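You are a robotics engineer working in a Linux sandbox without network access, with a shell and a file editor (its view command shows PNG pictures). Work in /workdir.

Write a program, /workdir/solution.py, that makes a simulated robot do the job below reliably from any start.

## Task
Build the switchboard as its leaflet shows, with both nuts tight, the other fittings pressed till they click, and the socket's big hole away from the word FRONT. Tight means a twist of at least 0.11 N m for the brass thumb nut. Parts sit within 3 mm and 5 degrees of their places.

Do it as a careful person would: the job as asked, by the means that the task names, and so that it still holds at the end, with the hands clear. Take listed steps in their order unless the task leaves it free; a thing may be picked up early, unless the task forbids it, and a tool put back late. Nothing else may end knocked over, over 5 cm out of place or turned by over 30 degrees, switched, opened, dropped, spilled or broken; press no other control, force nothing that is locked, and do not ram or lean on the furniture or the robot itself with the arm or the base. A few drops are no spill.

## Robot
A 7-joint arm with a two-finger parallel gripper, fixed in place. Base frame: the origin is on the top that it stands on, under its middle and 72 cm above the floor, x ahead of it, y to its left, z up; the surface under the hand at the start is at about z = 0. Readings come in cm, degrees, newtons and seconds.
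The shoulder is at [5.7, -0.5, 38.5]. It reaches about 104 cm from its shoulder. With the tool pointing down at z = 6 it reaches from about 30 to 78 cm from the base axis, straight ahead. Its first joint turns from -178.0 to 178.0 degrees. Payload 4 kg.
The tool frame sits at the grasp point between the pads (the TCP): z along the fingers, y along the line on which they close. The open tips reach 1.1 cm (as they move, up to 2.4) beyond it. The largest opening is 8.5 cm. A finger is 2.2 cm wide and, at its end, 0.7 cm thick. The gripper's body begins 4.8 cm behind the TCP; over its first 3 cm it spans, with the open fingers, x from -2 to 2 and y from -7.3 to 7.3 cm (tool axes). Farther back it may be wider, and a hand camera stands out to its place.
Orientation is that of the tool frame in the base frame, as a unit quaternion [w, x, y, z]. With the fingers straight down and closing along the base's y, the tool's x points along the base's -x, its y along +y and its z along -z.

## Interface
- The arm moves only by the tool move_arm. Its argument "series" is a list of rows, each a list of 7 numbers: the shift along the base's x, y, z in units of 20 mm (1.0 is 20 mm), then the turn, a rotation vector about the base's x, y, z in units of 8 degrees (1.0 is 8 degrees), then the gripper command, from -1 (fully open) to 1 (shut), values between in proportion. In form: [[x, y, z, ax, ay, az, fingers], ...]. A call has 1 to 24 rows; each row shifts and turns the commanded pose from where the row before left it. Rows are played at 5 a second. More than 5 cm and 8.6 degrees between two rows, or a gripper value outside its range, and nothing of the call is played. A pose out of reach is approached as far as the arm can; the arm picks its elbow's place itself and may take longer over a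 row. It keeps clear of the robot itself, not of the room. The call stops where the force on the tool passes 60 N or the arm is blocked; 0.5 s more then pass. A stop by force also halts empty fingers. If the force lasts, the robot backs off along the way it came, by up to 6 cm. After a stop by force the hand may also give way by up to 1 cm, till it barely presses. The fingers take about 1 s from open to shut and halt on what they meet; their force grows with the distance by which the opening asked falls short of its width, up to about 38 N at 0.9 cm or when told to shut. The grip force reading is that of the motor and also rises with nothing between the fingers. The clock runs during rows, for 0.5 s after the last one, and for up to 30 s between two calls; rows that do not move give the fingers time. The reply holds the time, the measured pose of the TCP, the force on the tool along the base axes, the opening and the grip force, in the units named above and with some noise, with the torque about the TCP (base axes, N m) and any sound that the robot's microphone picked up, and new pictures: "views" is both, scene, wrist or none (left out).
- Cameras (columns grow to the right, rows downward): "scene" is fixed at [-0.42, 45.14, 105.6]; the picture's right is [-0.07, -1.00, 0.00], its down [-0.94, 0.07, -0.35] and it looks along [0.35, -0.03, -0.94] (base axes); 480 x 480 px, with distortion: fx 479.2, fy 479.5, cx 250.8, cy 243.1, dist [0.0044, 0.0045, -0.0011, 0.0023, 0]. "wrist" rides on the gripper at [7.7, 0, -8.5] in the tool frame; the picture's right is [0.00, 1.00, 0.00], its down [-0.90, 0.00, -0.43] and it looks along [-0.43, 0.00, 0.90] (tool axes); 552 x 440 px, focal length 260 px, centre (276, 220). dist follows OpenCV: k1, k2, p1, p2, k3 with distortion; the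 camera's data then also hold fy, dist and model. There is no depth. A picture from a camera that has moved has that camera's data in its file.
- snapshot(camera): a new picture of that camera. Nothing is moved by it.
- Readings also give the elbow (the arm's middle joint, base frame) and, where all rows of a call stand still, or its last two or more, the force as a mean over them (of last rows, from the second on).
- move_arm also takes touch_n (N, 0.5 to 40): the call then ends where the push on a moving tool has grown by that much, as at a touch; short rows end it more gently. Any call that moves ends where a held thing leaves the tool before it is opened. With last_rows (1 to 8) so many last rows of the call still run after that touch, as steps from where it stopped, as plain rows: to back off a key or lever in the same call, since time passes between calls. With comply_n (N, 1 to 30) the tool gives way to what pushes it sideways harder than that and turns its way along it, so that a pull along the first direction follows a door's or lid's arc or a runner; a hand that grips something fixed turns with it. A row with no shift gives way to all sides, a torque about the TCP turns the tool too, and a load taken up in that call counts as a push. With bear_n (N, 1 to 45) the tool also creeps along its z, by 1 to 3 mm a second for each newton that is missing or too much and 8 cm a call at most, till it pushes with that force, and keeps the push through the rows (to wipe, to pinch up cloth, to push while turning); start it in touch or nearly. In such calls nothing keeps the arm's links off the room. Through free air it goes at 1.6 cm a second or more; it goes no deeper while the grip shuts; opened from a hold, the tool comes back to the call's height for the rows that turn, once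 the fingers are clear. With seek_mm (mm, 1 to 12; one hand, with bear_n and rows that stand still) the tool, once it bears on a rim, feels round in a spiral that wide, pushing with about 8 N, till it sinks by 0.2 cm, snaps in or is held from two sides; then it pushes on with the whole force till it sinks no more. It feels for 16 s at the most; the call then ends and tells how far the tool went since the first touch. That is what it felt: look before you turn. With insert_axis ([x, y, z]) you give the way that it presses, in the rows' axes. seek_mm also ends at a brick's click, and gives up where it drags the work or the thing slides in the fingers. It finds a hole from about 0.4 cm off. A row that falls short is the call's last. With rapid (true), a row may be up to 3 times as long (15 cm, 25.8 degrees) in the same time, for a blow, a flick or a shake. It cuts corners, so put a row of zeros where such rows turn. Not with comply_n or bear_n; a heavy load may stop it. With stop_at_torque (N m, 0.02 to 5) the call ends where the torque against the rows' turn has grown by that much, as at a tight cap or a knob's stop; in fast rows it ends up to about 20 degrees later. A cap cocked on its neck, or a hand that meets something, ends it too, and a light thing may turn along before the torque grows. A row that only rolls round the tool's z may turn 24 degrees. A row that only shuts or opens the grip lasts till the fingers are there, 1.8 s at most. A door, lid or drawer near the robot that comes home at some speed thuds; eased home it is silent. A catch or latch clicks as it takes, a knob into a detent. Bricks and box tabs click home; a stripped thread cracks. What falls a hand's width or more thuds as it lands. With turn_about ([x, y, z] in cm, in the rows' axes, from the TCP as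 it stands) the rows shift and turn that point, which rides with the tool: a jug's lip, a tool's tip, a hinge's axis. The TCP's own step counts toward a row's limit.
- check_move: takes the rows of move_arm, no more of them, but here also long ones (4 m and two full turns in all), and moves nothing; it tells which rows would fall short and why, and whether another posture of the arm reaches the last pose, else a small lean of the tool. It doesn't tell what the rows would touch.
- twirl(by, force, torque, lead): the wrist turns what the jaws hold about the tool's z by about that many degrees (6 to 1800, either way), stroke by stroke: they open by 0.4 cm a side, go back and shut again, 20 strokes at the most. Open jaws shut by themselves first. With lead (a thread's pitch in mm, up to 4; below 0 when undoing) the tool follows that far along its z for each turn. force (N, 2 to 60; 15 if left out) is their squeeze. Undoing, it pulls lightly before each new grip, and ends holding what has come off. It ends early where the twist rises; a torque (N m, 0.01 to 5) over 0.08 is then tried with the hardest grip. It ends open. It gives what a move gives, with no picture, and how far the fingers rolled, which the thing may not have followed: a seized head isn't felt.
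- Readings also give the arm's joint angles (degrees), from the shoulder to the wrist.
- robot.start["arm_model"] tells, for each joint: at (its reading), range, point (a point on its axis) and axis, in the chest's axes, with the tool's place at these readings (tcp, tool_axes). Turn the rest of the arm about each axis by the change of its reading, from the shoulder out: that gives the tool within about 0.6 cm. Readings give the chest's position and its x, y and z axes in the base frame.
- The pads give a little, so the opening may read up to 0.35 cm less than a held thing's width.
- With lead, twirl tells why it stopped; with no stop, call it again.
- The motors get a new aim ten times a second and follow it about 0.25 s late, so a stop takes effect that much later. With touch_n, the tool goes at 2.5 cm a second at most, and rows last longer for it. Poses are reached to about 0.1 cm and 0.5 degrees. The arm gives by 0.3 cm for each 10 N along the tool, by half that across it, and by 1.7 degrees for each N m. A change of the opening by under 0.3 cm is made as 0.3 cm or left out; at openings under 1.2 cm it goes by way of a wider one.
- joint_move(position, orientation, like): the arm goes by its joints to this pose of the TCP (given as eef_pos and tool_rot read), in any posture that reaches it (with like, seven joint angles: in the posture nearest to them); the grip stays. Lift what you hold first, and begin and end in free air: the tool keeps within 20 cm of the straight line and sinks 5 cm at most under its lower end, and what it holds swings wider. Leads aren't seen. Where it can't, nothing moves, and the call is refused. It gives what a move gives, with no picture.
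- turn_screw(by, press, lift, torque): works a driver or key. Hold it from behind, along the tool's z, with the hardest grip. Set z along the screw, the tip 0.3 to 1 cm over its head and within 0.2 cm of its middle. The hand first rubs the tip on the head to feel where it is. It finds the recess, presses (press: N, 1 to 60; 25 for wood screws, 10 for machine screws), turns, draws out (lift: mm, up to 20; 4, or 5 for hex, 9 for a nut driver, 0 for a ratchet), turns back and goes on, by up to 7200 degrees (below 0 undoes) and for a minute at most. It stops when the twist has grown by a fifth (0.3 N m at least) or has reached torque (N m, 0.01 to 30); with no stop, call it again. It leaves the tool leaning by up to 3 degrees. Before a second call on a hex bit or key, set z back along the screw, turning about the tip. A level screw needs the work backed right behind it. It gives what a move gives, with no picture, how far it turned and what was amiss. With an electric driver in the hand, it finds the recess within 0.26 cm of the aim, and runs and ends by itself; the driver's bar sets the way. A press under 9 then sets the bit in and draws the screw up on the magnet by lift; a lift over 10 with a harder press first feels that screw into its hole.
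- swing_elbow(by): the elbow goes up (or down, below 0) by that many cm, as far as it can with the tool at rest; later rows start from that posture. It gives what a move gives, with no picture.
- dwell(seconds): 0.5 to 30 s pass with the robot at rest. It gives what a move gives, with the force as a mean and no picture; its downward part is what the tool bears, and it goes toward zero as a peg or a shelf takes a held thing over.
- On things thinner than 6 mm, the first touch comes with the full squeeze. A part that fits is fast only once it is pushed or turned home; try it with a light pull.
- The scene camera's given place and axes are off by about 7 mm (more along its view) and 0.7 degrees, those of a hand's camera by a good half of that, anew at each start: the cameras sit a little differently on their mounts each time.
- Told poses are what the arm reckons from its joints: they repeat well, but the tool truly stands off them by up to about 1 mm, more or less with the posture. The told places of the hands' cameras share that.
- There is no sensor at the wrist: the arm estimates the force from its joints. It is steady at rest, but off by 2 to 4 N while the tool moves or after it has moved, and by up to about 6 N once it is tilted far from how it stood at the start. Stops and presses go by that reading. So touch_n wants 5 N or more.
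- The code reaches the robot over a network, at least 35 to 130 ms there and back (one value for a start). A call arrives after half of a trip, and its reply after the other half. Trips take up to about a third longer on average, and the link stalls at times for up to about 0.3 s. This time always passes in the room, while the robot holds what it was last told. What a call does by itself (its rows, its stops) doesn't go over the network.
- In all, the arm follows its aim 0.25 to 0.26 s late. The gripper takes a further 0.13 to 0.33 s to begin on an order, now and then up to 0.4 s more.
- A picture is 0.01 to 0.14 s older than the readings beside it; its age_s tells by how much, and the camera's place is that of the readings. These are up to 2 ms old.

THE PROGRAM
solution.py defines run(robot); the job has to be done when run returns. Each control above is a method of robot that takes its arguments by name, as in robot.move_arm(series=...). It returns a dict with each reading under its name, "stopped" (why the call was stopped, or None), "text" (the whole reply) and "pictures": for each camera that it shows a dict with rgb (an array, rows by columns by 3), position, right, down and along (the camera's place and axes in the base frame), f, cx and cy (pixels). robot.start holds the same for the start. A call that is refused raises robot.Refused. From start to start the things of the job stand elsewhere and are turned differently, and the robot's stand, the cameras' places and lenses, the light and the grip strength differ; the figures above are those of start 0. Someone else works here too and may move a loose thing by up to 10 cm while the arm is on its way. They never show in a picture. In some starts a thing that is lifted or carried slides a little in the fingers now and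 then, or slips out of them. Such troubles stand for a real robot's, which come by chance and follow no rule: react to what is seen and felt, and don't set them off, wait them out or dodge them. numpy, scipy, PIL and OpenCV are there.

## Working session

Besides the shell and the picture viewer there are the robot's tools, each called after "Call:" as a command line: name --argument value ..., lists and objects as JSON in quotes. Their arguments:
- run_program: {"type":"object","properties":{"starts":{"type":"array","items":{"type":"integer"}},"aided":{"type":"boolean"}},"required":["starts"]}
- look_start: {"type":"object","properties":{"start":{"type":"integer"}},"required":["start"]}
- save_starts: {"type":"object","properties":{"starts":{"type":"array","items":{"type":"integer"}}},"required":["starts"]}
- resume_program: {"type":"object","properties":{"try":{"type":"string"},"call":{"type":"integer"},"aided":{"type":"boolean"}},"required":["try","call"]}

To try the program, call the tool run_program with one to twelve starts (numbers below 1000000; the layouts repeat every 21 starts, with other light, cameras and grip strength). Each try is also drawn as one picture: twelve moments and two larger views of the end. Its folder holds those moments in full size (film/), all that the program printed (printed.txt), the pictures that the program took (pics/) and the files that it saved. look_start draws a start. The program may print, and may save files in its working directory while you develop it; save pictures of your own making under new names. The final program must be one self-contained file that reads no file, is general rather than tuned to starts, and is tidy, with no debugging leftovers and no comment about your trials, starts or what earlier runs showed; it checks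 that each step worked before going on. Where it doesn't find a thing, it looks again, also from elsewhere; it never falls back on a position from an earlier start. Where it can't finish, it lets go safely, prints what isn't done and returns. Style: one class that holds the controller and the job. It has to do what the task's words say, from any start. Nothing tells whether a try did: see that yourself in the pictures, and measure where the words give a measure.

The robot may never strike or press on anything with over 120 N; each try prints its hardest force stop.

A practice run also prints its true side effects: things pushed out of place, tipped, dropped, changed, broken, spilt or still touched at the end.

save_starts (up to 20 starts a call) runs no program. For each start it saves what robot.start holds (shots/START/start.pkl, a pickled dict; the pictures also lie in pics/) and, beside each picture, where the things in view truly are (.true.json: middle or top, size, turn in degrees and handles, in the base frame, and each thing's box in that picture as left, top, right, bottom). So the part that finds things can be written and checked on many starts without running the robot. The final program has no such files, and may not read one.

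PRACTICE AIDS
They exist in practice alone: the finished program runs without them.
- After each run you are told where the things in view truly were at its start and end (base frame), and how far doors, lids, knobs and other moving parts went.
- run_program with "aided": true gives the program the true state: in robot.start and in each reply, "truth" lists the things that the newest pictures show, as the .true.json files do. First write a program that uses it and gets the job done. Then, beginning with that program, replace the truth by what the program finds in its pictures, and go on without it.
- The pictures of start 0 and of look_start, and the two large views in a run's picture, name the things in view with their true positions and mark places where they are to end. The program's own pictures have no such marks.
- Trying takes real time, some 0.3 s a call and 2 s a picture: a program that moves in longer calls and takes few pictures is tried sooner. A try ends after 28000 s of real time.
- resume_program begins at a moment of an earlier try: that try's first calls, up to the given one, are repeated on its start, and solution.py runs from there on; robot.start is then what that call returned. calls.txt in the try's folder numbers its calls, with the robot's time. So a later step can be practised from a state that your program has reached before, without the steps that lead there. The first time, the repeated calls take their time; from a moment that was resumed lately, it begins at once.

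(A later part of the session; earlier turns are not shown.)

```bash
cd /workdir && cat src/e_search.py src/f_plan.py
```

```text
# ---------------------------------------------------------------------------------------------
# Searching the table

ON_TABLE = (1., 1., .02, .1, .1, 10.)
LIKELY, SURE = .6, .9
UPRIGHT = (0, 0, 0)
ON_SIDE = (0, 87, 0)


def plan_view(pictures, layers, centre, radius, height, cell, method=cv2.INTER_LINEAR):
    """Samples each picture's layer on a level square grid; NaN where the picture doesn't show it."""
    span = np.arange(-radius, radius + cell / 2, cell, dtype=np.float32)
    points = np.dstack([*np.meshgrid(span + centre[0], span + centre[1]), np.full((len(span),) * 2, height)])
    return points, np.array([sample(layer.astype(np.float32), project(picture, points), np.nan, method)
                             for picture, layer in zip(pictures, layers)])


def mean_known(values):
    known = ~np.isnan(values)
    return np.where(known, values, 0).sum(0) / np.maximum(known.sum(0), 1)


def best_views(pictures, masks, point):
    """Up to four pictures, with their masks, that show a point from nearest."""
    near = [(scale_at(picture, point) * in_view(picture, point + 2.5 * np.array([X, -X, Y, -Y, 0 * Z])).mean() ** 2
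             * -(point - picture.camera[:3, 3])[2] / norm(point - picture.camera[:3, 3]) ** 2, index)
            for index, picture in enumerate(pictures)]
    near = sorted(near, reverse=True)
    chosen = [index for worth, index in near[:4] if worth > .25 * near[0][0]]
    return [pictures[index] for index in chosen], [masks[index] for index in chosen]


def open_views(pictures, masks, point):
    """The best views of a point on the table, without those in which something stands in the way."""
    pictures, masks = best_views(pictures, masks, point)
    ring = point + 3 * np.array([[turn(Z * angle) @ X for angle in range(0, 360, 20)]])
    covered = [sample(FOREIGN[picture.tone] * mask, project(picture, ring)).mean()
               for picture, mask in zip(pictures, masks)]
    chosen = [index for index, share in enumerate(covered) if share < min(covered) + .35][:3]
    return [pictures[index] for index in chosen], [masks[index] for index in chosen]


def find_long(kind, pictures, others, centre, radius):
    """Finds the base, the grid or the cover lying on the table."""
    shape, cell = SHAPES[kind], .5
    colour = {'base': WHITE, 'grid': GREY, 'cover': BROWN}[kind]
    solids = np.flatnonzero(shape.colours == colour)
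    masks = [unexplained(picture, others) for picture in pictures]
    layers = [np.where(mask, EVIDENCE[colour][picture.tone], np.nan) for picture, mask in zip(pictures, masks)]
    points, views = plan_view(pictures, layers, centre, radius + 16, shape.high[solids, 2].max(), cell)
    evidence = mean_known(views).astype(np.float32)
    span = np.arange(-32, 32.1, 1 / 3) * cell
    local = np.dstack(np.meshgrid(span, span)).reshape(-1, 2)
    own = inside(local, shape.low[solids, :2] - 1e-3, shape.high[solids, :2] + 1e-3)
    around = inside(local, shape.low[solids, :2] - 1.5, shape.high[solids, :2] + 1.5) & ~own
    pattern = (own / own.sum() - around / around.sum()).reshape(len(span), -1).astype(np.float32)
    yaws = range(0, 180, 4)
    turned = [cv2.warpAffine(pattern, cv2.getRotationMatrix2D((96, 96), -yaw, 1), pattern.shape) for yaw in yaws]
    fits = np.array([cv2.matchTemplate(evidence, cv2.blur(image, (3, 3))[::3, ::3].copy(), cv2.TM_CCORR)
                     for image in turned])
    best, points, found = fits.max(0), points[32:-32, 32:-32], []
    while len(found) < 5 and best.max() > 0 and not any(thing.trust > SURE for thing in found):
        peak = np.unravel_index(best.argmax(), best.shape)
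        best[norm(points - points[peak], axis=2) < 10] = 0
        yaw = yaws[fits[:, peak[0], peak[1]].argmax()]
        views = best_views(pictures, masks, points[peak])
        if views[0]:
            guesses = [new_thing(kind, level(*points[peak][:2], 0, yaw + flip + change))
                       for flip in (0, 180)[:1 + (kind == 'grid')] for change in (-3, -1.5, 0, 1.5, 3)]
            thing = match(*views, guesses, 1.2)[0]
            fit_edges(views[0], [thing], ON_TABLE, others)
            found.append(appraise(*views, thing))
    return max(found, key=lambda thing: thing.trust, default=None)


def find_spots(pictures, masks, centre, radius):
    """The middles of small patches that are not table in any picture and have table round them."""
    cell = .3
    layers = [np.where(mask, FOREIGN[picture.tone], np.nan) for picture, mask in zip(pictures, masks)]
    points, views = plan_view(pictures, layers, centre, radius + 6, .8, cell)
    least = np.fmin.reduce(views, 0)
    solid = np.nan_to_num(least + mean_known(views)).astype(np.float32) / 2
    distance = norm(np.indices((37, 37)) - 18, axis=0) * cell
    ring = ((distance > 4.2) & (distance < 5.4)).astype(np.float32)
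    blob = cv2.GaussianBlur(solid, (0, 0), 2) + cv2.GaussianBlur(solid, (0, 0), 5)
    bare = cv2.filter2D(np.where(np.isnan(least), .5, 1 - least).astype(np.float32), -1, ring / ring.sum())
    peaks = (blob == cv2.dilate(blob, np.ones((11, 11), np.uint8))) & (blob > .5) & (bare > .5)
    return [point for point in points[peaks] if norm(point[:2] - centre[:2]) <= radius]


def poses_to_try(kind, tumbled):
    """The tilts in which a part can lie, each with the turns about the vertical that look different."""
    half, full = range(0, 180, 15), range(0, 360, 15)
    if kind in ROUND:
        return [(UPRIGHT, [0])] + [((90, 0, 0), half)] * tumbled
    if kind in NARROW:
        return [(ON_SIDE, full), (UPRIGHT, half)] + [((84, 0, 0), full), ((180, 0, 0), half)] * tumbled
    upright = {'terminal': half, 'regulator': range(0, 90, 15), 'socket': full}[kind]
    side = 90 if kind == 'terminal' else 85
    return [(UPRIGHT, upright)] + [((side, 0, 0), full), ((0, side, 0), full), ((180, 0, 0), half)] * tumbled


def read_face(pictures, thing):
    """Tells an upright socket, and which way it faces, from the regulator by its three holes."""
    holes = np.array([(0, 1.1, FACE), (-.95, -.7, FACE), (.95, -.7, FACE)])
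    face = np.array([(x, y, FACE) for x in np.linspace(-1.8, 1.8, 7) for y in np.linspace(-1.8, 1.8, 7)])
    turns = [thing.pose @ level(0, 0, 0, yaw) for yaw in (0, 90, 180, 270)]
    plain = [np.median(np.nan_to_num(brightness(picture, apply(thing.pose, face)), nan=5)) for picture in pictures]
    depth = [mean_known(np.array([tone - brightness(picture, apply(frame, holes))
                                  for picture, tone in zip(pictures, plain)])).min() for frame in turns]
    if max(depth) > .3:
        return new_thing('socket', turns[int(np.argmax(depth))])
    return new_thing('regulator', thing.pose)


def read_lens(pictures, thing):
    """Tells the indicator from a rocker by its red lens, if a picture shows its face."""
    lens = apply(thing.pose, [(x, y, FACE + .12) for x in (-.45, 0, .45) for y in np.linspace(-1.2, 1.2, 9)])
    redness = []
    for picture in pictures:
        ray = picture.camera[:3, 3] - lens.mean(0)
        if ray @ thing.pose[:3, 2] > .45 * norm(ray) and in_view(picture, lens).mean() > .6:
            tones = sample(tones_of(picture.rgb), project(picture, lens[in_view(picture, lens)])[None])[0]
            redness.append(np.percentile(tones[:, 1], 85) - picture.wood[1])
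    if redness:
        thing.kind = 'indicator' if max(redness) > .1 else 'rocker'
        thing.shape = SHAPES[thing.kind]


def turn_over(thing):
    thing.pose = thing.pose @ pose(turn(X * 180), 2 * thing.shape.middle)


def read_bore(pictures, knob):
    """Tells the knob's underside from its top by the dark bore, if a picture shows either."""
    circle = np.array([turn(Z * angle) @ X for angle in range(0, 360, 30)])
    wrong_way = 0
    for picture, side in product(pictures, (-1, 1)):
        face = shifted(knob.pose, knob.pose[:3, 2] * (side > 0) * knob.shape.size[2])
        ray = picture.camera[:3, 3] - face[:3, 3]
        facing = side * ray @ face[:3, 2] / norm(ray)
        middle, ring = (brightness(picture, apply(face, circle * radius)) for radius in (.15, .8))
        if facing * scale_at(picture, face[:3, 3]) > 5 and np.isnan([middle, ring]).mean() < .3:
            wrong_way += side * facing * np.clip(np.nanpercentile(ring, 25) - np.nanmin(middle) - .2, -.2, .4)
    if wrong_way > 0:
        turn_over(knob)


def read_marks(pictures, thing):
    """Settles what a part's outline leaves open."""
    if thing.kind == 'knob':
        read_bore(pictures, thing)
    elif thing.kind in family_of('rocker'):
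        read_lens(pictures, thing)
    return thing


def lettering(pictures, base, side):
    """How much darker the base's board is where the word FRONT would be on this side; NaN if out of sight."""
    along = np.linspace(-3, 3, 61)
    strip = apply(base.pose, [(x, side * y, 1.22) for x in along for y in (3.2, 3.45, 3.7)])
    word, flanks = np.abs(along) < 1.25, np.abs(along) > 1.55
    darkness = [np.nan]
    for picture in pictures:
        if in_view(picture, strip).all() and not hidden(strip, picture.camera[:3, 3], base).any():
            profile = brightness(picture, strip).reshape(-1, 3).mean(1)
            shading = np.polyval(np.polyfit(along[flanks], profile[flanks], 2), along)
            darkness.append((shading - profile)[word].mean())
    return np.fmax.reduce(darkness)


def stands_at(things, thing):
    """Whether one of some things stands where this one does."""
    return any(norm(middle_of(thing) - middle_of(other)) < 2 for other in things)


def merit(thing):
    return thing.score * (thing.agreement + 1)


def identify(pictures, masks, others, point, kinds, tumbled=False):
    """Tells which of some kinds of part lies at a point, and how; None if none does."""
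    pictures, masks = open_views(pictures, masks, point)
    if not pictures:
        return None
    _, (tones,) = plan_view(pictures[:1], [np.where(masks[0], pictures[0].tone, 0)], point, 2.6, point[2], .2,
                            cv2.INTER_NEAREST)
    present = (EVIDENCE[:, np.nan_to_num(tones).astype(int)] > .4).sum((1, 2)) * .04 > .6
    guesses = [new_thing(kind, level(*point[:2], 0, yaw) @ resting(kind, tilt))
               for kind in kinds if present[SHAPES[kind].colours[int(kind in NARROW + WIDE)]]
               for tilt, yaws in poses_to_try(kind, tumbled) for yaw in yaws]
    if not guesses:
        return None
    guesses = match(pictures[:2], masks, guesses, 2.)
    if appraise(pictures, masks, guesses[0]).quality < .1 or guesses[0].crowding > .5:
        return None
    finalists = []
    for guess in guesses[:16]:
        if len(finalists) < 5 and not any(guess.kind == other.kind and norm(guess.pose[:3, 2] - other.pose[:3, 2]) < .4
                                          for other in finalists):
            finalists.append(guess)
    for index, guess in enumerate(finalists):
        fit_edges(pictures, [guess], ON_TABLE, others, reaches=(3, 2, 2))
        if guess.kind in WIDE and guess.pose[2, 2] > .9:
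            guess = finalists[index] = read_face(pictures, guess)
            fit_edges(pictures, [guess], ON_TABLE, others, reaches=(2,))
        appraise(pictures, masks, guess)
    return read_marks(pictures, max(finalists, key=merit))

# ---------------------------------------------------------------------------------------------
# The room for the hand. For each of some heights, a map tells over which cells of the table a
# camera has looked through to bare wood; above such a ray nothing stands.

CELL, MAP_CENTRE, MAP_RADIUS = .5, np.array([30., 5.]), 100
MAP_CELLS = np.dstack(np.meshgrid(*[np.arange(-MAP_RADIUS, MAP_RADIUS + CELL / 2, CELL)] * 2)) + MAP_CENTRE
HEIGHTS = np.array([0, 1, 2, 3, 4.5, 6, 8, 10, 12, 15, 18, 22, 27, 70])


def blank_map():
    """What is taken for granted: near the robot, nothing is higher than a leaflet."""
    free = np.zeros((len(HEIGHTS) - 1, *MAP_CELLS.shape[:2]), np.uint8)
    free[-1] = norm(MAP_CELLS - SHOULDER[:2], axis=2) < 60
    return free


def cell_of(points):
    return (points[..., :2] - MAP_CENTRE + MAP_RADIUS) / CELL


def carve(free, picture, things):
    """Adds to the map what a picture shows; known things count as table, as they are avoided by their shapes."""
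    bare = (cv2.blur(FOREIGN[picture.tone], (3, 3)) < .5) | ~unexplained(picture, things, 3)
    _, (view,) = plan_view([picture], [bare & picture.clear], MAP_CENTRE, MAP_RADIUS, 0, CELL)
    view = cv2.medianBlur((view > .5).astype(np.uint8), 3)
    _, labels, stats, _ = cv2.connectedComponentsWithStats(cv2.erode(view, np.ones((5, 5), np.uint8)))
    large = (stats[:, cv2.CC_STAT_AREA] > 120 / CELL ** 2)[labels] & (labels > 0)
    view &= cv2.dilate(large.astype(np.uint8), np.ones((9, 9), np.uint8))
    eye = picture.camera[:3, 3]
    for index in np.flatnonzero(HEIGHTS[:-1] < eye[2] - 5):
        scale = 1 - HEIGHTS[index] / eye[2]
        free[index:] |= cv2.warpAffine(view, np.c_[np.eye(2) * scale, cell_of(eye) * (1 - scale)], view.shape)


def clear_over_leaflet(free, base):
    """The leaflet behind the base leans away from it, so that the room in front of it grows with the height."""
    x, y, _ = apply(inv(base), np.dstack([MAP_CELLS, np.zeros(free.shape[1:])])).transpose(2, 0, 1)
    leaflet = (np.abs(x) < 42) & (y > 12) & (y < 30) & (cv2.erode(free[-3], np.ones((13, 13), np.uint8)) == 0)
    for index, height in enumerate(HEIGHTS[:-1]):
        shift = base[:2, 1] * .5 * height / CELL
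        free[index:] |= cv2.warpAffine(free[0], np.c_[np.eye(2), shift], leaflet.shape) & leaflet


def over_table(picture, free):
    """The pixels that don't look towards a large patch of the map where no table has ever been seen."""
    bulk = cv2.morphologyEx(1 - free[0], cv2.MORPH_OPEN, np.ones((21, 21), np.uint8))
    cells = np.c_[np.eye(4)[:, :2] * CELL, [*(MAP_CENTRE - MAP_RADIUS), 0, 1]]
    onto = np.c_[np.eye(3)[:, :2] * picture.focal, [*picture.centre, 1]] @ picture.inverse[:3] @ cells
    return cv2.warpPerspective(cv2.dilate(bulk, np.ones((3, 3), np.uint8)), onto, picture.clear.shape[::-1]) == 0


def distances_of(free):
    """For each cell and height, the distance to the nearest cell that may rise above that height."""
    return np.dstack([cv2.distanceTransform(layer, cv2.DIST_L2, 5) * CELL - CELL / 2 for layer in free])


def room_at(points, distances, things):
    """The distance from each point to the nearest obstacle of the map or known thing."""
    cells = np.clip(np.rint(cell_of(points)).astype(int), 0, len(distances) - 1)
    above = np.maximum(points[..., 2:] - HEIGHTS[1:], 0).astype(np.float32)
    beside = distances[cells[..., 1], cells[..., 0]]
    room = np.sqrt((beside * beside + above * above).min(-1))
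    for thing in things:
        shape = thing.shape
        near = norm(points - middle_of(thing), axis=-1) < norm(shape.size) / 2 + 8
        local = apply(inv(thing.pose), points[near])
        boxes = zip(shape.low, shape.high) if thing.kind == 'base' else [(shape.low.min(0), shape.high.max(0))]
        for low, high in boxes:
            room[near] = np.minimum(room[near], norm(local - np.clip(local, low, high), axis=1))
    return room


def part_balls(part, hold):
    """Small balls, in the tool frame, on the outline of a part that is held."""
    shape = part.shape
    spans = [np.linspace(-size / 2, size / 2, 2 + int(size / 4)) for size in shape.size]
    points = apply(hold, np.array(list(product(*spans))) + shape.middle)
    return np.c_[points, np.full(len(points), .2)]


def stand_room(points):
    """The distance from each point to the plate of the robot's stand, less the margin that the robot keeps."""
    outside = np.maximum(STAND[0] - points, points - STAND[1])
    return norm(np.maximum(outside, 0), axis=-1) + np.minimum(outside.max(-1), 0) - 1.4


def clearance(tools, opening, distances, things, load=np.zeros((0, 4))):
    """For each pose, the least distance of the hand, its load and the forearm from anything but the table."""
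    balls = np.vstack([hand_balls(opening), load])
    wrist, elbow = forearm(tools)
    points = np.hstack([carried(tools, balls[:, :3]), *[(wrist + (elbow - wrist) * k)[:, None] for k in (.2, .4, .6)]])
    radii = np.r_[balls[:, 3], 4.7, 4.7, 4.7]
    return np.minimum(room_at(points, distances, things) - radii, 3 * (stand_room(points) - radii)).min(1)


def posture_cost(joints, path, distances):
    """The cost of what the arm's joints do along a path; 50 and more means that it twists up or touches something."""
    angles, places = postures(joints, path)
    elbows = np.array([places[:, 2] + (places[:, 4] - places[:, 2]) * k for k in (0, .25, .5)])
    room = np.minimum(room_at(elbows, distances, []), elbows[..., 2]).min(0) - 6
    low, high = np.minimum(JOINT_COMFORT[0], angles[0] - 4), np.maximum(JOINT_COMFORT[1], angles[0] + 4)
    excess = np.maximum(low - angles, angles - high)
    return (squeeze_cost(room - min(room[0] - 1, 0), 3).max() + 60 * (excess > 0).any()
            + np.maximum(excess[:, [0, 2, 4, 5, 6]] + 12, 0).max())


def squeeze_cost(room, comfort=1.5):
    """The cost of coming this near to something; 50 and more means touching it."""
    return 6 * np.maximum(comfort - room, 0) + np.maximum(-room, 0) * 60 + 50 * (room < 0)


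# ---------------------------------------------------------------------------------------------
# The leaflet, and the ways to take each part

LEAFLET = [('terminal', 0), ('grid', 0), ('nut', -STUD_X), ('nut', STUD_X),
           ('rocker', -4 * SLOT), ('rocker', -3 * SLOT), ('rocker', -2 * SLOT), ('regulator', -.5 * SLOT),
           ('indicator', SLOT), ('socket', 2.5 * SLOT), ('charger', 4 * SLOT), ('cover', 0), ('knob', -.5 * SLOT)]


def handling(seat, mouth, hover, floor, spins, grips, lean=16, presser=0.):
    """How a part is fitted.

    seat, mouth, hover: the heights of its underside when home, when it meets the rim of its place and
    when it is lined up; floor: how far over its underside the finger tips have to stay; spins: the turns
    that leave it the same; grips: (closing axis, point between the pads, width), the first being the one
    it is fitted with; lean: how far the hand may then lean; presser: the opening that presses it home.
    """
    return SimpleNamespace(seat=seat, mouth=mouth, hover=hover, floor=floor, spins=spins, grips=grips, lean=lean,
                           presser=presser)


def module_handling(slots, spins, presser=0.):
    grips = [(Y, (.35, 0, 3.), 4.5), (X, (0, 0, 3.), slots * (SLOT - .05))] + [(Z, (0, 0, 1.85), 3.7)] * (presser == 0)
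    return handling(GRID_TOP - BODY, GRID_TOP, 9.5, 2.45, spins, grips, presser=presser)


ONE_WAY, TWO_WAYS, ANY_WAY = (0,), (0, 180), tuple(range(0, 360, 30))
HANDLING = {
    'terminal': handling(FLOOR, FLOOR + .7, 8.2, .7, TWO_WAYS,
                         [(X, (0, 0, 1.25), 5.4), (Y, (0, 0, 1.), 2.2), (Z, (0, 0, .75), 1.5)], lean=8),
    'grid': handling(RIM, STUD_TOP, 8.6, .08, ONE_WAY, [(X, (SLOT, 0, .68), SLOT + .24), (Y, (0, 0, .68), 5.5)]),
    'nut': handling(STUD_TOP - .55, STUD_TOP, 8.5, .12, ANY_WAY, [(Y, (0, 0, .75), 2.08)]),
    **{kind: module_handling(1, TWO_WAYS) for kind in NARROW},
    'regulator': module_handling(2, TWO_WAYS, presser=2.),
    'socket': module_handling(2, ONE_WAY),
    'cover': handling(GRID_TOP, FACE_TOP, 9.8, .2, TWO_WAYS,
                      [(Y, (-2.2, 0, 1.), 5.8), (Y, (0, 2.62, 1.), .56), (Y, (0, -2.62, 1.), .56)],
                      lean=8, presser=4.75),
    'knob': handling(FACE_TOP, 8.9, 10., .4, ANY_WAY, [(Y, (0, 0, 1.15), 2.8), (Z, (0, 0, .75), 1.5)]),
}
PITCHES = (0, 8, -8, 16, -16, 24, -24, 33, -33, 42, -42, 50, -50, 58, -58, 66, -66)
STAND_OFF = 7.


def rests_of(kind):
    """The tilts in which a part may be set down, with the quarter turns that they lack to upright."""
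    side = 87 if kind in NARROW + WIDE else 90
    lying = [((side, 0, 0), 1), ((-side, 0, 0), 1), ((0, side, 0), 1), ((0, -side, 0), 1), ((180, 0, 0), 2)]
    return [(UPRIGHT, 0)] + lying * (kind not in LONG)


def opening_for(width, skew=0):
    return min(OPEN, width + 1.6 + abs(skew) / 15)


def grasp_pose(point, closing, width, pitch, floor):
    """The tool's pose with a point between its pads and no corner of the finger tips under a floor."""
    down = closing * closing[2] - Z
    along = turn(closing * pitch) @ down / norm(down)
    across = np.cross(closing, along)
    rise, sine, cosine = max(point[2] - floor, .05), abs(across[2]), abs(along[2])
    inset = min(1.1, .5 * rise / (sine + 1e-9))
    depth = min(.8, (rise - inset * sine) / cosine)
    tips = point + along * depth + across * np.sign(across[2]) * (1.1 - inset)
    return pose(np.c_[across, closing, along], tips - along * tip_reach(width))


def grasps_of(part):
    """The ways to take a part as it lies.

    hold is its pose in the tool frame once gripped; final tells whether it can be fitted so.
    """
    way, grasps = HANDLING[part.kind], []
    skews = (0,) if part.kind in ROUND + LONG else (0, 12, -12)
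    for spin, (index, (axis, anchor, width)), sign in product(way.spins, enumerate(way.grips), (1, -1)):
        frame = part.pose @ level(0, 0, 0, spin)
        point, closing = apply(frame, anchor), frame[:3, :3] @ axis * sign
        if abs(closing[2]) > .45 or (part.kind in (*ROUND, 'cover') and sign < 0):
            continue
        lowest = max(apply(frame, part.shape.corners)[:, 2].min(), 0)
        for pitch in PITCHES:
            final = index == 0 and frame[2, 2] > .9 and abs(pitch) <= way.lean
            if final:
                tool = frame @ grasp_pose(np.array(anchor), axis * sign, width, pitch, way.floor)
            else:
                tool = grasp_pose(point, closing, width, pitch, lowest + .12)
            hold = inv(tool) @ frame
            for skew in skews[:1 if final else 3]:
                skewed = level(*point, skew) @ level(*-point) @ tool if skew else tool
                grasps.append(SimpleNamespace(tool=skewed, hold=hold, width=width, final=final, pitch=pitch, skew=skew,
                                              opening=opening_for(width, skew)))
    return grasps


def comb_places(kind, assembly):
    """The poses, on top of the assembly and in the base's open trough, at which to feel for a lost part."""
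    frame, places = assembly[0].pose, []
    boxes = [apply(inv(frame) @ thing.pose, thing.shape.corners) for thing in assembly[1:]]
    spots = [(0, y) for y in (0, 2.4, -2.4)] if kind in LONG else [(x, 0) for x in range(-10, 11, 2)]
    for x, y in spots:
        top = max([RIM] + [box[:, 2].max() for box in boxes if box[:, 0].min() - 1.3 < x < box[:, 0].max() + 1.3])
        places.append((x, y, min(top, FACE_TOP + .2)))
    places += [(x, 0, FLOOR + .1) for x in np.linspace(-5, 5, 5) if kind == 'terminal']
    places += [(0, 0, GRID_TOP)] * (kind == 'cover')
    return [frame @ level(*place) for place in places]


def pressing_pose(part, axes):
    """The tool's pose, with these axes, in which the lower edge of the finger tips rests on the middle of a part."""
    top = apply(part.pose, Z * (FACE if part.kind == 'regulator' else part.shape.size[2]))
    rise = axes[2, 0]
    offset = np.clip(rise / .14, -1, 1) * .9
    tips = top + axes[:, 0] * offset + Z * (1.1 - abs(offset)) * abs(rise)
    return pose(axes, tips - axes[:, 2] * tip_reach(HANDLING[part.kind].presser))


def backed_off(tool, distance=STAND_OFF):
    return shifted(tool, -distance * tool[:3, 2])


def rest_costs(kind, holds, opening):
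    """For each hold and each tilt of rests_of, the cost of setting a part down so."""
    costs = []
    for tilt, quarters in rests_of(kind):
        tools = resting(kind, tilt) @ inv(holds)
        lean = np.degrees(np.arccos(np.clip(-tools[:, 2, 2], -1, 1)))
        possible = (np.abs(tools[:, 2, 1]) < .2) & (lean < 73) & (table_room(tools, opening) > .6)
        costs.append(np.where(possible, 100 * (1 + quarters) + lean ** 2 / 250, np.inf))
    return np.array(costs).T
```

```bash
cd /workdir && cat cap.py && cat off.py && cat tracer.py && cat seg.sh && ls -d *0[23][0-9]* runs/* 2>/dev/null | tail -30
```

```text
"""cap.py RUN from to: replays a traced run, saves the state at each take_stock / recognise between two calls"""
import sys, pickle, copy
from replay import *
run, lo, hi = 'runs/' + sys.argv[1], int(sys.argv[2]), int(sys.argv[3])
m = load(run + '/solution.py'); r = Replay(run); r.log = r.log[:hi]; out = []
def state(s): return copy.deepcopy({k: v for k, v in s.__dict__.items() if k not in ('robot', 'lines', 'distances', 'rng')})
class B(m.Traced):
    def dump(s): pass
    def take_stock(s, pictures, *a, **k):
        if r.n >= lo: out.append(('stock', r.n, state(s), pictures, a))
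        return super().take_stock(pictures, *a, **k)
    def recognise(s, part):
        if r.n >= lo: out.append(('rec', r.n, state(s), [s.picture()], copy.deepcopy(part)))
        return super().recognise(part)
try: B(r).build()
except Done: pass
pickle.dump(out, open(f'v/cap_{sys.argv[1]}.pkl', 'wb')); print(run, r.n, len(out))
"""helpers to load a run's pictures offline"""
import json, glob, os, numpy as np, cv2, importlib.util, types, sys
src = ''.join(open('/workdir/src/' + f).read() for f in sorted(os.listdir('/workdir/src')) if f.endswith('.py'))
S = types.ModuleType('S'); exec(compile(src, 'S', 'exec'), S.__dict__)
np.set_printoptions(precision=2, suppress=True, linewidth=200)
def load(run, n, wood=None, opening=8.53, lens=np.eye(4)):
    f = f'runs/{run}/pics/{n:03d}_wrist.png'; s = json.load(open(f[:-3] + 'json'))
    s = {k: np.array(v) if isinstance(v, list) else v for k, v in s.items()}; s['rgb'] = cv2.imread(f)[..., ::-1].copy()
    C = np.array([s['right'], s['down'], s['along']]).T
    M = np.array([[0, 1, 0], [-.903, 0, -.43], [-.43, 0, .903]]).T
    R = C @ np.linalg.inv(M); u, _, v = np.linalg.svd(R); R = u @ v
    return S.develop(s, S.pose(R, s['position'] - R @ S.CAMERA), opening, lens, wood)
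def wood_of(run):
    ns = sorted(int(os.path.basename(f).split('_')[0]) for f in glob.glob(f'runs/{run}/pics/*_wrist.png'))[1:9]
    return S.table_tone(np.vstack([S.tones_of(load(run, n).rgb)[::2, ::2] for n in ns]))
def d(t):
    return t and f"{t.kind}{S.middle_of(t)} z{t.pose[:3, 2]} ag{t.agreement:.2f} q{getattr(t, 'quality', 0):.2f} cr{getattr(t, 'crowding', 0):.2f} si{getattr(t, 'sight', 0):.2f} tr{t.trust:.2f}"

# ----- development tracing (not part of the final program)
import pickle as _pickle, time as _time, traceback as _tb
np.set_printoptions(precision=2, suppress=True, linewidth=200)
_STD = ('t:', 'eef_pos', 'tool_rot', 'ft_force', 'mean force', 'moment', 'grip_width', 'finger_force', 'joint', 'elbow', 'chest', 'truth')
def _d(v):
    if isinstance(v, SimpleNamespace) and hasattr(v, 'kind'):
        R = v.pose[:3, :3]
        return f"{v.kind}{middle_of(v)} y{bearing(R[:, 0]) if abs(R[2, 2]) > .7 else bearing(R[:, 2]):.1f} up{R[2, 2]:.2f} ag{v.agreement:.2f} tr{v.trust:.2f}"
    if isinstance(v, SimpleNamespace) and hasattr(v, 'skew'):
        return f"grasp{polar(v.tool[None])[0].round(0)} fin{int(v.final)} p{v.pitch} sk{v.skew} w{v.width:.1f} c{v.cost:.0f}"
    if isinstance(v, np.ndarray) and v.shape == (4, 4): return f"P{v[:3, 3]}{polar(v[None])[0, 3:].round(0)}"
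    if isinstance(v, SimpleNamespace): return 'pic'
    if isinstance(v, list): return f'[{len(v)}]'
    return str(v)
class _Robot:
    def __init__(s, robot, out):
        s.r, s.start, s.Refused, s.n, s.out, s.log = robot, robot.start, robot.Refused, 0, out, []
    def __getattr__(s, name):
        def f(**k):
            o = getattr(s.r, name)(**k); s.n += 1
            s.log.append((name, k, {a: ({c: {d: e for d, e in p.items() if d != 'rgb'} for c, p in b.items()} if a == 'pictures' else b) for a, b in o.items()}))
            extra = ' | '.join(l for l in o['text'].split('\n') if not l.startswith(_STD))
            if name == 'check_move':
                if 'every row' not in extra: s.out(f'  #{s.n} check {extra[:230]}')
            elif name == 'swing_elbow': s.out(f"  #{s.n} swing q{np.round(o['joint angles']).astype(int)}")
            elif extra or set(k) - {'series', 'views'}:
                s.out(f"  #{s.n} {name[:5]} {dict((a, b) for a, b in k.items() if a in ('touch_n', 'seek_mm'))} z{o['eef_pos'][2]} F{o['ft_force']} w{o['grip_width']} {extra.replace('the commanded pose now lies on the row', '')[:200]}")
            return o
        return f
class Traced(SwitchboardBuilder):
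    def __init__(s, robot):
        s.lines = []; s.depth = 0
        super().__init__(_Robot(robot, s.say))
    def say(s, text): s.lines.append(text)
    def dump(s):
        open('trace.txt', 'w').write('\n'.join(s.lines) + '\n'); _pickle.dump(s.robot.log, open('calls.pkl', 'wb'))
def _wrap(name, extra=None):
    inner = getattr(SwitchboardBuilder, name)
    def f(s, *a, **k):
        if name == 'plan_grasp' and s.held: return inner(s, *a, **k)
        if name == 'complete' and not a[2]: s.say(f'===== {a[:2]} t={s.reply["t"]}')
        try: r = inner(s, *a, **k)
        except RuntimeError as e:
            if not hasattr(e, 'told'): s.say(f'!! #{s.robot.n} t{s.reply["t"]:.0f} {name}: {e}'); e.told = 1
            raise
        s.say(f'#{s.robot.n} t{s.reply["t"]:.0f} {name}({", ".join(map(_d, a)) if name not in ("plan_grasp", "take", "insert", "press_home", "recognise", "travel") else ""}) -> {_d(r)} {extra(s, *a) if extra else ""}')
        if name == 'complete': s.dump()
        return r
    setattr(Traced, name, f)
def _hold(s, *a):
    h = s.grasp.hold; return f'{h[:3, 3]} rot{np.degrees(h[:3, 2] * [1, 1, 0])}'
for _n, _e in dict(complete=None, plan_grasp=None, recognise=None, take=lambda s, *a: f"w{s.reply['grip_width']} " + (_hold(s) if s.held else ''),
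                   plan_set_down=None, search=None, comb_assembly=None, find_assembly=None, tighten=None, press_home=None,
                   settle=lambda s, g: f'err{(s.tool - g)[:3, 3]}{turn_between(g, s.tool)}',
                   insert=lambda s, k, seat: f'left{(s.tool - seat)[:3, 3]}', press=None,
                   measure_hold=lambda s, *a: _hold(s) + f' {_d(s.held)}',
                   follow_assembly=lambda s, *a: _d(s.base) + (' ' + _d(s.grid) if s.grid else ''),
                   calibrate=lambda s, *a: f'{s.lens[:3, 3]} {turn_between(np.eye(4), s.lens)}',
                   take_stock=lambda s, *a: '\n    ' + '\n    '.join([_d(p) for p in s.loose] + ['hint ' + _d(p) for p in s.hints[:6]])).items():
    _wrap(_n, _e)
ATTEMPTS = 5
def run(robot):
    b = Traced(robot); _pickle.dump(robot.start, open('start.pkl', 'wb'))
    b.steps = [s for s in b.steps if not ONLY or s[0] in ONLY]
    if ONLY:
        b.missing = lambda kind: sum(st[0] in family_of(kind) for st in b.steps + [s for s in LEAFLET if s[0] not in ONLY]) - sum(p.kind in family_of(kind) for p in b.loose)
    try: b.build()
    except Exception: print(_tb.format_exc()[-1500:]); b.say(_tb.format_exc())
    print('t', b.reply['t'], 'calls', b.robot.n); b.dump()
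_pc, _why = posture_cost, []
def posture_cost(joints, path, distances):
    c = _pc(joints, path, distances)
    if c >= 50:
        A, P = postures(joints, path); E = np.array([P[:, 2] + (P[:, 4] - P[:, 2]) * k for k in (0, .25, .5)]); r = np.minimum(room_at(E, distances, []), E[..., 2]).min(0) - 6
        _why.append(f'c{c:.0f} max{np.abs(A).max(0).astype(int)} end{A[-1].astype(int)} room{r.min():.0f}@{r.argmin()}/{len(r)} elbow{P[r.argmin(), 2].round()}')
    return c
SwitchboardBuilder.routes.__globals__['posture_cost'] = posture_cost
def _tr(s, *a):
    r = f"{_d(a[0])} q{np.round(s.reply['joint angles']).astype(int)} {_why[0] if _why else ''}"; _why.clear(); return r
_wrap('travel', _tr); _wrap('unwind', lambda s: f"q{np.round(s.reply['joint angles']).astype(int)}")
if DROPS:
    _move = SwitchboardBuilder.move
    def _dropping(s, path, step=4.9, rest=0, look=False, **guards):
        if not hasattr(s, 'rng'): s.rng, s.dropped = np.random.default_rng(int(s.robot.start['pictures']['wrist']['rgb'].sum())), set()
        if s.held and not np.isscalar(step) and len(s.steps) not in s.dropped and s.held.kind in DROPS and (look or s.rng.random() < .15):
            s.dropped.add(len(s.steps))
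            rows = s.rows_to(list(path), step); n = len(rows)
            i = int(np.clip(s.rng.uniform(-1, 8), 0, max(n - s.rng.integers(2, 7), 0))); rows = [list(r) for r in rows[:i + 3]] + [[0.] * 7] * 2
            for j in range(i, len(rows)): rows[j] = rows[j][:6] + [float(max(-1, 1 - 2 * (s.grasp.width + 1.5) / OPEN))]
            part = s.held
            for j in range(0, len(rows), 24):
                try: s.call('move_arm', series=rows[j:j + 24])
                except RuntimeError: break
            s.aim = s.tool; s.lost, s.held = part, None
            s.say(f'DROP {part.kind} row {i}/{n} at {apply(inv(s.base.pose), middle_of(part))}')
            raise RuntimeError('DROP')
        return _move(s, path, step, rest, look, **guards)
    Traced.move = _dropping
    _print = print
    def print(*a):
        if 'DROP' not in str(a[0]): _print(*a)
    _persist = SwitchboardBuilder.persist
    def _skipping(s, task, *a):
        global ATTEMPTS
        ATTEMPTS = 3; ok = _persist(s, task, *a)
        if a:
            seen = {}
            for _, _, o in s.robot.log[getattr(s, 'mark', 0):]:
                for q in o.get('truth') or []:
                    if a[0] in q['name'] and ('knob' in q['name']) == (a[0] == 'knob'): seen[q['name'], *np.round(np.array(q['centre']) / 2)] = (apply(inv(s.base.pose), q['centre']).round(1).tolist(), q.get('tilt'))
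            s.mark = len(s.robot.log); s.say(f'TRUE {a} {list(seen.values())}')
        if not ok and a: print('FAILED', a); s.say(f'FAILED {a}'); s.lost = None; return a[0] not in ('grid', 'regulator')
        return ok
    Traced.persist = _skipping
#!/bin/bash
# seg.sh RUN "pattern of step" [width] [n]: main events of one step
awk -v p="===== \\\\($2" '$0 ~ /^=====/{on=($0 ~ p)} on' runs/$1/trace.txt | grep -v "travel()\|swing\|follow_assembly\|^    [a-z]\|take_stock\|settle\|check \|^  #.*move_\|unwind" | sed -E 's/ +/ /g; s/ t[0-9]+ / /' | cut -c1-${3:-150} | head -${4:-40}
runs/033_start142
runs/033_start143
runs/033_start144
runs/033_start145
runs/033_start146
runs/033_start147
runs/034_start148
runs/034_start149
runs/034_start150
runs/034_start151
runs/034_start152
runs/034_start153
runs/034_start154
runs/034_start155
runs/034_start156
runs/034_start157
runs/034_start158
runs/034_start159
runs/035_start158
runs/036_start160
runs/036_start161
runs/036_start162
runs/036_start163
runs/036_start164
runs/036_start165
runs/036_start166
runs/036_start167
sol_021.py
sol_034.py
src_034
```

```bash
cd /workdir && cat mock.py && cat pw.py && cat nc.py && ls
```

```text
from kin import *
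import json
ONLY=[]; DROPS=list(HANDLING) if 'DROPS' in __import__('os').environ else []
exec(open('/workdir/tracer.py').read())
MEAN={c:LOOKS[LOOKS[:,0]==c][0,2:5] for c in range(ANY)}; MEAN[ANY]=np.array([.1,-.03,-.1])
def rgb_of(t): g=t[0]; return np.clip(np.exp([g+t[1],g,g-t[2]])-6,0,255)
def ik(q,G):
    for it in range(6):
        T,J,_=fk(q); er=err(T,G)
        if norm(er)<2e-3: break
        dq=np.degrees(J.T@np.linalg.solve(J@J.T+2e-5*np.eye(6),er)); q=q+dq*min(1,15/np.abs(dq).max())
    return q
class Mock:
    Refused=ZeroDivisionError
    def __init__(s,st,events=()):
        f,s.lens,s.wood,good=pickle.load(open(f'v/fit{st}.pkl','rb')); s.L=pickle.load(open(f,'rb')); s.things=truth(s.L)
        s.T=tool_of(s.L[0]); s.cmd=s.T.copy(); s.w=OPEN; s.t=0; s.held=None; s.start=s.L[0]; s.base=[t for t in s.things if t.kind=='base'][0]
        s.pics=0; s.cpu=time.process_time(); s.comp=0; s.events=list(events); s.rng=np.random.default_rng(1); s.lifts=0; s.warn=[]; s.q=np.array(s.L[0]['joint angles']); s.refusals=0; s.swings=0
    def render(s):
        k=1.5; cam=s.T@pose(np.array([[0,1,0],[-.9023,0,-.4311],[-.4311,0,.9023]]).T,CAMERA)
        P=SimpleNamespace(inverse=inv(cam@s.lens),focal=260*k,centre=np.array([276,220])*k-.5); H,W=int(440*k),int(552*k)
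        im=np.tile(rgb_of(s.wood).astype(np.float32),(H,W,1)); zb=np.zeros((H,W),np.float32)
        extra=new_thing('nut',s.base.pose); extra.shape=build_shape([block(.3,.8,1.2,1.2,DARK,x,-3.4) for x in np.linspace(-1.2,1.2,6)])
        for t in s.things+[extra]:
            sh=t.shape; C=apply(P.inverse@t.pose,sh.corners); px=project(P,apply(t.pose,sh.corners)); N=sh.normals@(P.inverse@t.pose)[:3,:3].T; Nw=sh.normals@t.pose[:3,:3].T
            for i in range(len(N)):
                a,b=sh.face_start[i:i+2]; d=N[i]@C[a]
                if d>=0 or C[a:b,2].min()<1: continue
                lo=np.clip(np.floor(px[a:b].min(0)).astype(int),0,[W,H]); hi=np.clip(np.ceil(px[a:b].max(0)).astype(int)+1,0,[W,H])
                if (hi<=lo).any(): continue
                m=cv2.fillConvexPoly(np.zeros((hi-lo)[::-1],np.uint8),subpixels(px[a:b]-lo),255,cv2.LINE_8,4)>127
                iz=(N[i,0]*(np.arange(lo[0],hi[0])-P.centre[0])/P.focal+(N[i,1]*(np.arange(lo[1],hi[1])-P.centre[1])/P.focal)[:,None]+N[i,2])/d*(1+1e-4*sh.face_owner[i])
                sl=np.s_[lo[1]:hi[1],lo[0]:hi[0]]; m&=iz>zb[sl]; zb[sl][m]=iz[m]
                im[sl][m]=rgb_of(s.wood+MEAN[sh.colours[sh.face_owner[i]]]+[.1+.45*(Nw[i,2]-1)+.12*Nw[i,0]+.06*Nw[i,1]-.3*(t.kind=='base' and sh.face_owner[i]==1),0,0])
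        im=cv2.resize(cv2.GaussianBlur(im,(0,0),.8),(552,440),interpolation=cv2.INTER_AREA)
        return dict(rgb=np.clip(im,0,255).astype(np.uint8),position=cam[:3,3],right=cam[:3,0],down=cam[:3,1],along=cam[:3,2],f=260,cx=276,cy=220)
    def reply(s,stopped=None,text='',views=None):
        q=Rotation.from_matrix(s.T[:3,:3]).as_quat(); s.t+=.6
        o=dict(t=round(s.t,1),eef_pos=s.T[:3,3].round(2).tolist(),tool_rot=[q[3],*q[:3]],grip_width=round(s.w,2),stopped=stopped,text=text,ft_force='',pictures={'wrist':s.render()} if views else {}); o['joint angles']=s.q.round(1).tolist(); o['elbow']=fk(s.q)[2][3]
        s.pics+=bool(views); s.cpu=time.process_time(); return o
    def tick(s): d=time.process_time()-s.cpu; s.t+=d; s.comp+=d
    def step(s,T,r): return pose(turn(np.array(r[3:6])*8)@T[:3,:3],T[:3,3]+np.array(r[:3])*2)
    def arm(s,q,A,B):
        n=1+int(max(np.array(difference(A,B))/(5,9))); r=turn_between(A,B); Q=[]
        for k in range(1,n+1):
            G=pose(turn(r*k/n)@A[:3,:3],A[:3,3]+(B-A)[:3,3]*k/n); q=ik(q,G); Q.append(q)
        P=fk(q)[2][None,1:]
        bad=(np.abs(Q)>(175,126,175,145,175,117,175)).any() or not 24.3<norm(B[:3,3]-HAND*B[:3,2]-SHOULDER)<73.3
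        hb=hand_balls(s.w); sr=lambda B:(stand_room(apply(B,hb[:,:3]))-hb[:,3]).min(); body=sr(B)<min(-.1,sr(A)-.02) or stand_room(P[-1,2])<6
        return Q[-1],'joint at its end' if bad else 'body' if body else ''
    def check_move(s,series):
        s.tick(); T=s.cmd; q=s.q; why=''; assert len(series)<=24
        for r in series: B=s.step(T,r); q,w=s.arm(q,T,B); why=why or w; T=B
        s.cpu=time.process_time(); s.refusals+=bool(why); return dict(text='falls short '+why if why else 'every row is in reach')
    def swing_elbow(s,by):
        s.tick(); s.t+=.7; s.swings+=1
        for _ in range(150):
            P,A,E=links(s.q); J=np.c_[np.cross(A,E[:3,3]-P)/100,A].T; n=np.linalg.svd(J)[2][-1]; g=np.cross(A[:2],P[2]-P[:2])[:,2]@n[:2]
            if abs(g)<2 : break
            s.q=ik(s.q+np.sign(g)*n,s.T)
        return s.reply()
    def support(s,t):
        loc=inv(s.base.pose)@t.pose
        if abs(loc[1,3])<3 and abs(loc[0,3])<14:
            near=min(np.hypot(loc[0,3]-x,loc[1,3]) for k,x in LEAFLET if k==t.kind)
            return (HANDLING[t.kind].seat if near<.22 else HANDLING[t.kind].mouth),near<.22
        return 0,False
    def settle(s,t):
        z,_=s.support(t)
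        if z and _: x=min((x for k,x in LEAFLET if k==t.kind),key=lambda x:abs((inv(s.base.pose)@t.pose)[0,3]-x)); t.pose=s.base.pose@level(x,0,0,0 if t.pose[:3,0]@s.base.pose[:3,0]>0 else 180)
        if z: t.pose[2,3]=z; return
        best=max((resting(t.kind,r) for r,_ in rests_of(t.kind)),key=lambda R:R[2,:3]@t.pose[2,:3]); D=t.pose[:3,:3]@best[:3,:3].T
        t.pose=level(*middle_of(t)[:2],0,bearing(D[:,0]))@best
    def fingers(s,g):
        w=OPEN/2*(1-g)
        if s.held and w>s.w+.1: s.settle(s.held); s.held=None
        if s.held: return
        if w<s.w-.01:
            for t in s.things:
                if t.kind=='base' or norm(middle_of(t)-s.T[:3,3])>16 or getattr(t,'fast',0): continue
                G=np.array(list(product(np.linspace(-1.1,1.1,7),np.arange(-s.w/2,s.w/2,.02),tip_reach(2.5)-np.array([.1,.3,.6,1,2])))); loc=apply(inv(t.pose)@s.T,G)
                hit=inside(loc,t.shape.low,t.shape.high) if t.kind not in ROUND else (norm(loc[:,:2],axis=1)<t.shape.size[0]/2)&(loc[:,2]>0)&(loc[:,2]<t.shape.size[2])
                if hit.any():
                    h=inv(s.T)@t.pose; ys=G[hit,1]; width=np.ptp(ys)+.02
                    if t.kind not in ROUND:
                        i=np.abs(h[1,:3]).argmax(); v=np.cross(h[:3,i]*np.sign(h[1,i]),Y); c=np.array([0,(ys.max()+ys.min())/2,tip_reach(width)-.5])
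                        if norm(v)>.05: width=t.shape.size[i]
                        h=pose(position=c)@pose(turn(np.degrees(v)))@pose(position=-c)@h
                    h[1,3]-=(ys.max()+ys.min())/2; s.held,s.hold,s.w=t,h,width-.02; t.pose=s.T@h; s.lifts+=1; s.carry=0; return
        s.w=w
    def move_arm(s,series,views=None,touch_n=None,bear_n=None,**k):
        s.tick(); assert 1<=len(series)<=24; text=''; stopped=None
        for r in series:
            assert norm(r[:3])<=2.5 and norm(r[3:6])*8<=8.6 and -1<=r[6]<=1,r
            s.t+=max(.2,norm(r[:3])*2/2.5 if touch_n else 0)+(.6 if abs(OPEN/2*(1-r[6])-s.w)>.3 and not s.held and not any(r[:6]) else 0); B=s.step(s.cmd,r); s.q,w=s.arm(s.q,s.T,B); s.cmd=B; s.T=s.cmd.copy(); s.fingers(r[6])
            if w: s.warn.append(w)
            if s.held:
                t=s.held; t.pose=s.T@s.hold; z,ok=s.support(t); pen=z-apply(t.pose,t.shape.corners)[:,2].min(); s.carry+=norm(r[:3])*2
                if ('slip',s.lifts) in s.events and s.carry>10:
                    t.pose=pose(Rotation.random(random_state=s.lifts).as_matrix() if t.kind not in LONG else t.pose[:3,:3],t.pose[:3,3]); s.settle(t); s.held=None; s.w=0; stopped='the held thing left the tool'; break
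                if ('on',s.lifts) in s.events and s.carry>10:
                    t.pose=s.base.pose@level(3,.5,6.4,20)@resting(t.kind,ON_SIDE); s.held=None; s.w=0; stopped='the held thing left the tool'; break
                if pen>0:
                    s.T[2,3]+=pen; t.pose=s.T@s.hold
                    if not touch_n and pen>.3: s.warn.append(f'pen {t.kind} {pen:.2f}')
                    if touch_n and pen*22>touch_n:
                        stopped='touch'; s.cmd=s.T.copy()
                        if touch_n>=20 and ok and not getattr(t,'fast',0): text='heard: snap'; t.fast=1
                        break
            if any(r[:6]):
                room=clearance(s.T[None],s.w,np.full((401,401,len(HEIGHTS)-1),99.,np.float32),[t for t in s.things if t is not s.held and t.pose[2,3]<3 and t.kind not in('base','grid','cover','terminal') and norm(middle_of(t)-s.T[:3,3])>4])[0]
                if room<-.2: s.warn.append(f'hit {s.T[:3,3]} {room:.1f}')
        if views and ('move',s.pics) in s.events:
            t=min(s.things,key=lambda t:norm(middle_of(t)-s.T[:3,3]) if t is not s.held else 99); t.pose=level(*middle_of(t)[:2]+[-4,6],0,25)@level(*-middle_of(t)[:2])@t.pose; s.warn.append('moved '+t.kind)
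        return s.reply(stopped,text,views)
    def twirl(s,**k):
        s.tick(); s.t+=160; t=min((t for t in s.things if t.kind=='nut'),key=lambda t:norm(t.pose[:3,3]-s.T[:3,3])); t.pose[2,3]=6.4; t.fast=1; s.T=shifted(s.T,-.45*Z); d=s.rng.uniform(-200,0)-s.q[4]-s.q[6]; path=np.array([s.T@level(0,0,0,-a) for a in np.linspace(0,d,30)]); s.cmd=s.T=path[-1]
        for G in path: s.q=ik(s.q,G)
        return {**s.reply('the twist at the wrist rose to the torque asked for'), 'fingers rolled': 2180}
    def joint_move(s,position,orientation,like): s.t+=4; s.warn.append('joint_move'); s.q=ik(ik(np.array(like),s.T),s.T); return s.reply()
ATTEMPTS=2
class Test(Traced):
    k=0
    def say(s,text): s.lines.append(text); s.out.write(text+'\n'); s.out.flush()
    def dump(s): pass
    def picture(s):
        s.k+=1
        if s.k<=8: return pic(s.robot.r.L[s.k],s.lens,s.wood)
        return super().picture()
    def update_map(s,pictures):
        if not hasattr(s,'P0'): s.P0=pictures[:8]
        super().update_map(s.P0)
if __name__=='__main__':
  for a in sys.argv[1:]:
    st,*ev=a.split(','); m=Mock(st,[({'s':'slip','m':'move','a':'on'}[e[0]],int(e[1:])) for e in ev]); b=Test(m); b.out=open(f'v/trace{st}.txt','w')
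    try: b.build()
    except Exception: print(_tb.format_exc())
    pickle.dump(b.free,open(f'v/free{st}.pkl','wb'))
    print('==',a,f't {m.t:.0f} compute {m.comp:.0f} calls {b.robot.n} pics {m.pics} lifts {m.lifts} refusals {m.refusals} noway {sum("travel() -> False" in l for l in b.lines)} swings {m.swings}',m.warn[:6],[t.kind for t in m.things if t.kind not in('base','grid') and not getattr(t,'fast',0)],flush=True)
"""pw.py RUN x y z from to [half]: crops round a point from a run's pictures (no trace needed)"""
import sys, glob, os, json, numpy as np, cv2
run = 'runs/' + sys.argv[1]; p = np.array(sys.argv[2:5], float); lo, hi = map(int, sys.argv[5:7]); out = []
for f in sorted(glob.glob(run + '/pics/*_wrist.png'), key=lambda f: int(os.path.basename(f).split('_')[0])):
    n = int(os.path.basename(f).split('_')[0])
    if not lo <= n <= hi: continue
    s = json.load(open(f[:-3] + 'json'))
    d = p - s['position']; z = d @ s['along']; u, v = d @ s['right'] / z * s['f'] + s['cx'], d @ s['down'] / z * s['f'] + s['cy']
    if z > 0 and 0 < u < 552 and 0 < v < 440:
        h = 260 / z * (float(sys.argv[7]) if len(sys.argv) > 7 else 7)
        im = cv2.warpAffine(cv2.imread(f), np.array([[120 / h, 0, 120 - u * 120 / h], [0, 120 / h, 120 - v * 120 / h]]), (240, 240), flags=cv2.INTER_CUBIC)
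        cv2.putText(im, f'{n} {z:.0f}', (3, 14), 0, .5, (0, 255, 0), 1); out.append(im)
out = out[:15]; out += [np.zeros_like(out[0])] * (-len(out) % 5)
cv2.imwrite('v/pv.png', np.vstack([np.hstack(out[i:i + 5]) for i in range(0, len(out), 5)]))
"""nc.py name maxdist run... : crops of a thing with its true tilt"""
import sys, pickle, glob, os, numpy as np, cv2
name, far = sys.argv[1], float(sys.argv[2]); A, B, C = [], [], []
for run in sys.argv[3:]:
    L = pickle.load(open(f'runs/{run}/calls.pkl', 'rb'))
    names = sorted(glob.glob(f'runs/{run}/pics/*_wrist.png'), key=lambda f: int(os.path.basename(f).split('_')[0]))[1:]
    for n, (_, k, o) in enumerate(L, 1):
        if 'wrist' not in o.get('pictures', {}): continue
        f = names.pop(0); s = o['pictures']['wrist']
        for t in o.get('truth') or []:
            if name not in t['name']: continue
            d = np.array(t['centre']) - s['position']; z = d @ s['along']
            if 0 < z < far:
                u, v = d @ s['right'] / z * s['f'] + s['cx'], d @ s['down'] / z * s['f'] + s['cy']; h = 260 / z * t['size'][0]
                if abs(u - 276) > 120 or abs(v - 220) > 120: continue
                im = cv2.warpAffine(cv2.imread(f), np.array([[75 / h, 0, 75 - u * 75 / h], [0, 75 / h, 75 - v * 75 / h]]), (150, 150), flags=cv2.INTER_CUBIC)
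                cv2.putText(im, f"{run[-3:]} {n} t{t.get('tilt')}", (3, 12), 0, .42, (0, 255, 0), 1)
                (A if t.get('tilt', 0) < 20 else B if t['tilt'] > 160 else C).append(im)
rows = []
for G in (A, B, C):
    if G: G = G[::max(1, len(G) // 8)][:8]; rows.append(np.hstack(G + [np.zeros_like(G[0])] * (8 - len(G))))
cv2.imwrite('v/a.png', np.vstack(rows))
an.py
base.py
body.py
body2.py
build.py
cal0.npy
cal1.npy
cal2.npy
calls.pkl
cap.py
cb.py
cs.py
d0
dev.py
e30.py
e31.py
e32.py
e33.py
e34.py
e35.py
e36.py
e37.py
e38.py
e39.py
e40.py
e41.py
e42.py
e43.py
e44.py
e45.py
e46.py
e47.py
e48.py
e49.py
e50.py
ed.py
em.py
f1.py
f2.py
f3.py
fa.py
fin.py
ft.py
h1.py
h10.py
h11.py
h12.py
h13.py
h14.py
h2.py
h3.py
h4.py
h5.py
h6.py
h7.py
h8.py
h9.py
kin.py
lay.py
lt.py
lt2.py
m1.py
m2.py
m3.py
m4.py
meas.py
mock.py
mocks.sh
mont.py
n1.py
n2.py
nc.py
off.py
p1.pkl
p2.pkl
pics
pn.py
pv.py
pw.py
replay.py
runs
seg.sh
shots
show.py
sl.py
sol_021.py
sol_034.py
solution.py
src
src_019
src_034
st.py
start0
survey_dev.py
sv.py
t1.py
t2.py
tr.py
trace.txt
tracer.py
tv.sh
unw.py
upto.py
v
vm.py
x
x1.py
x2.py
x3.py
x4.py
```

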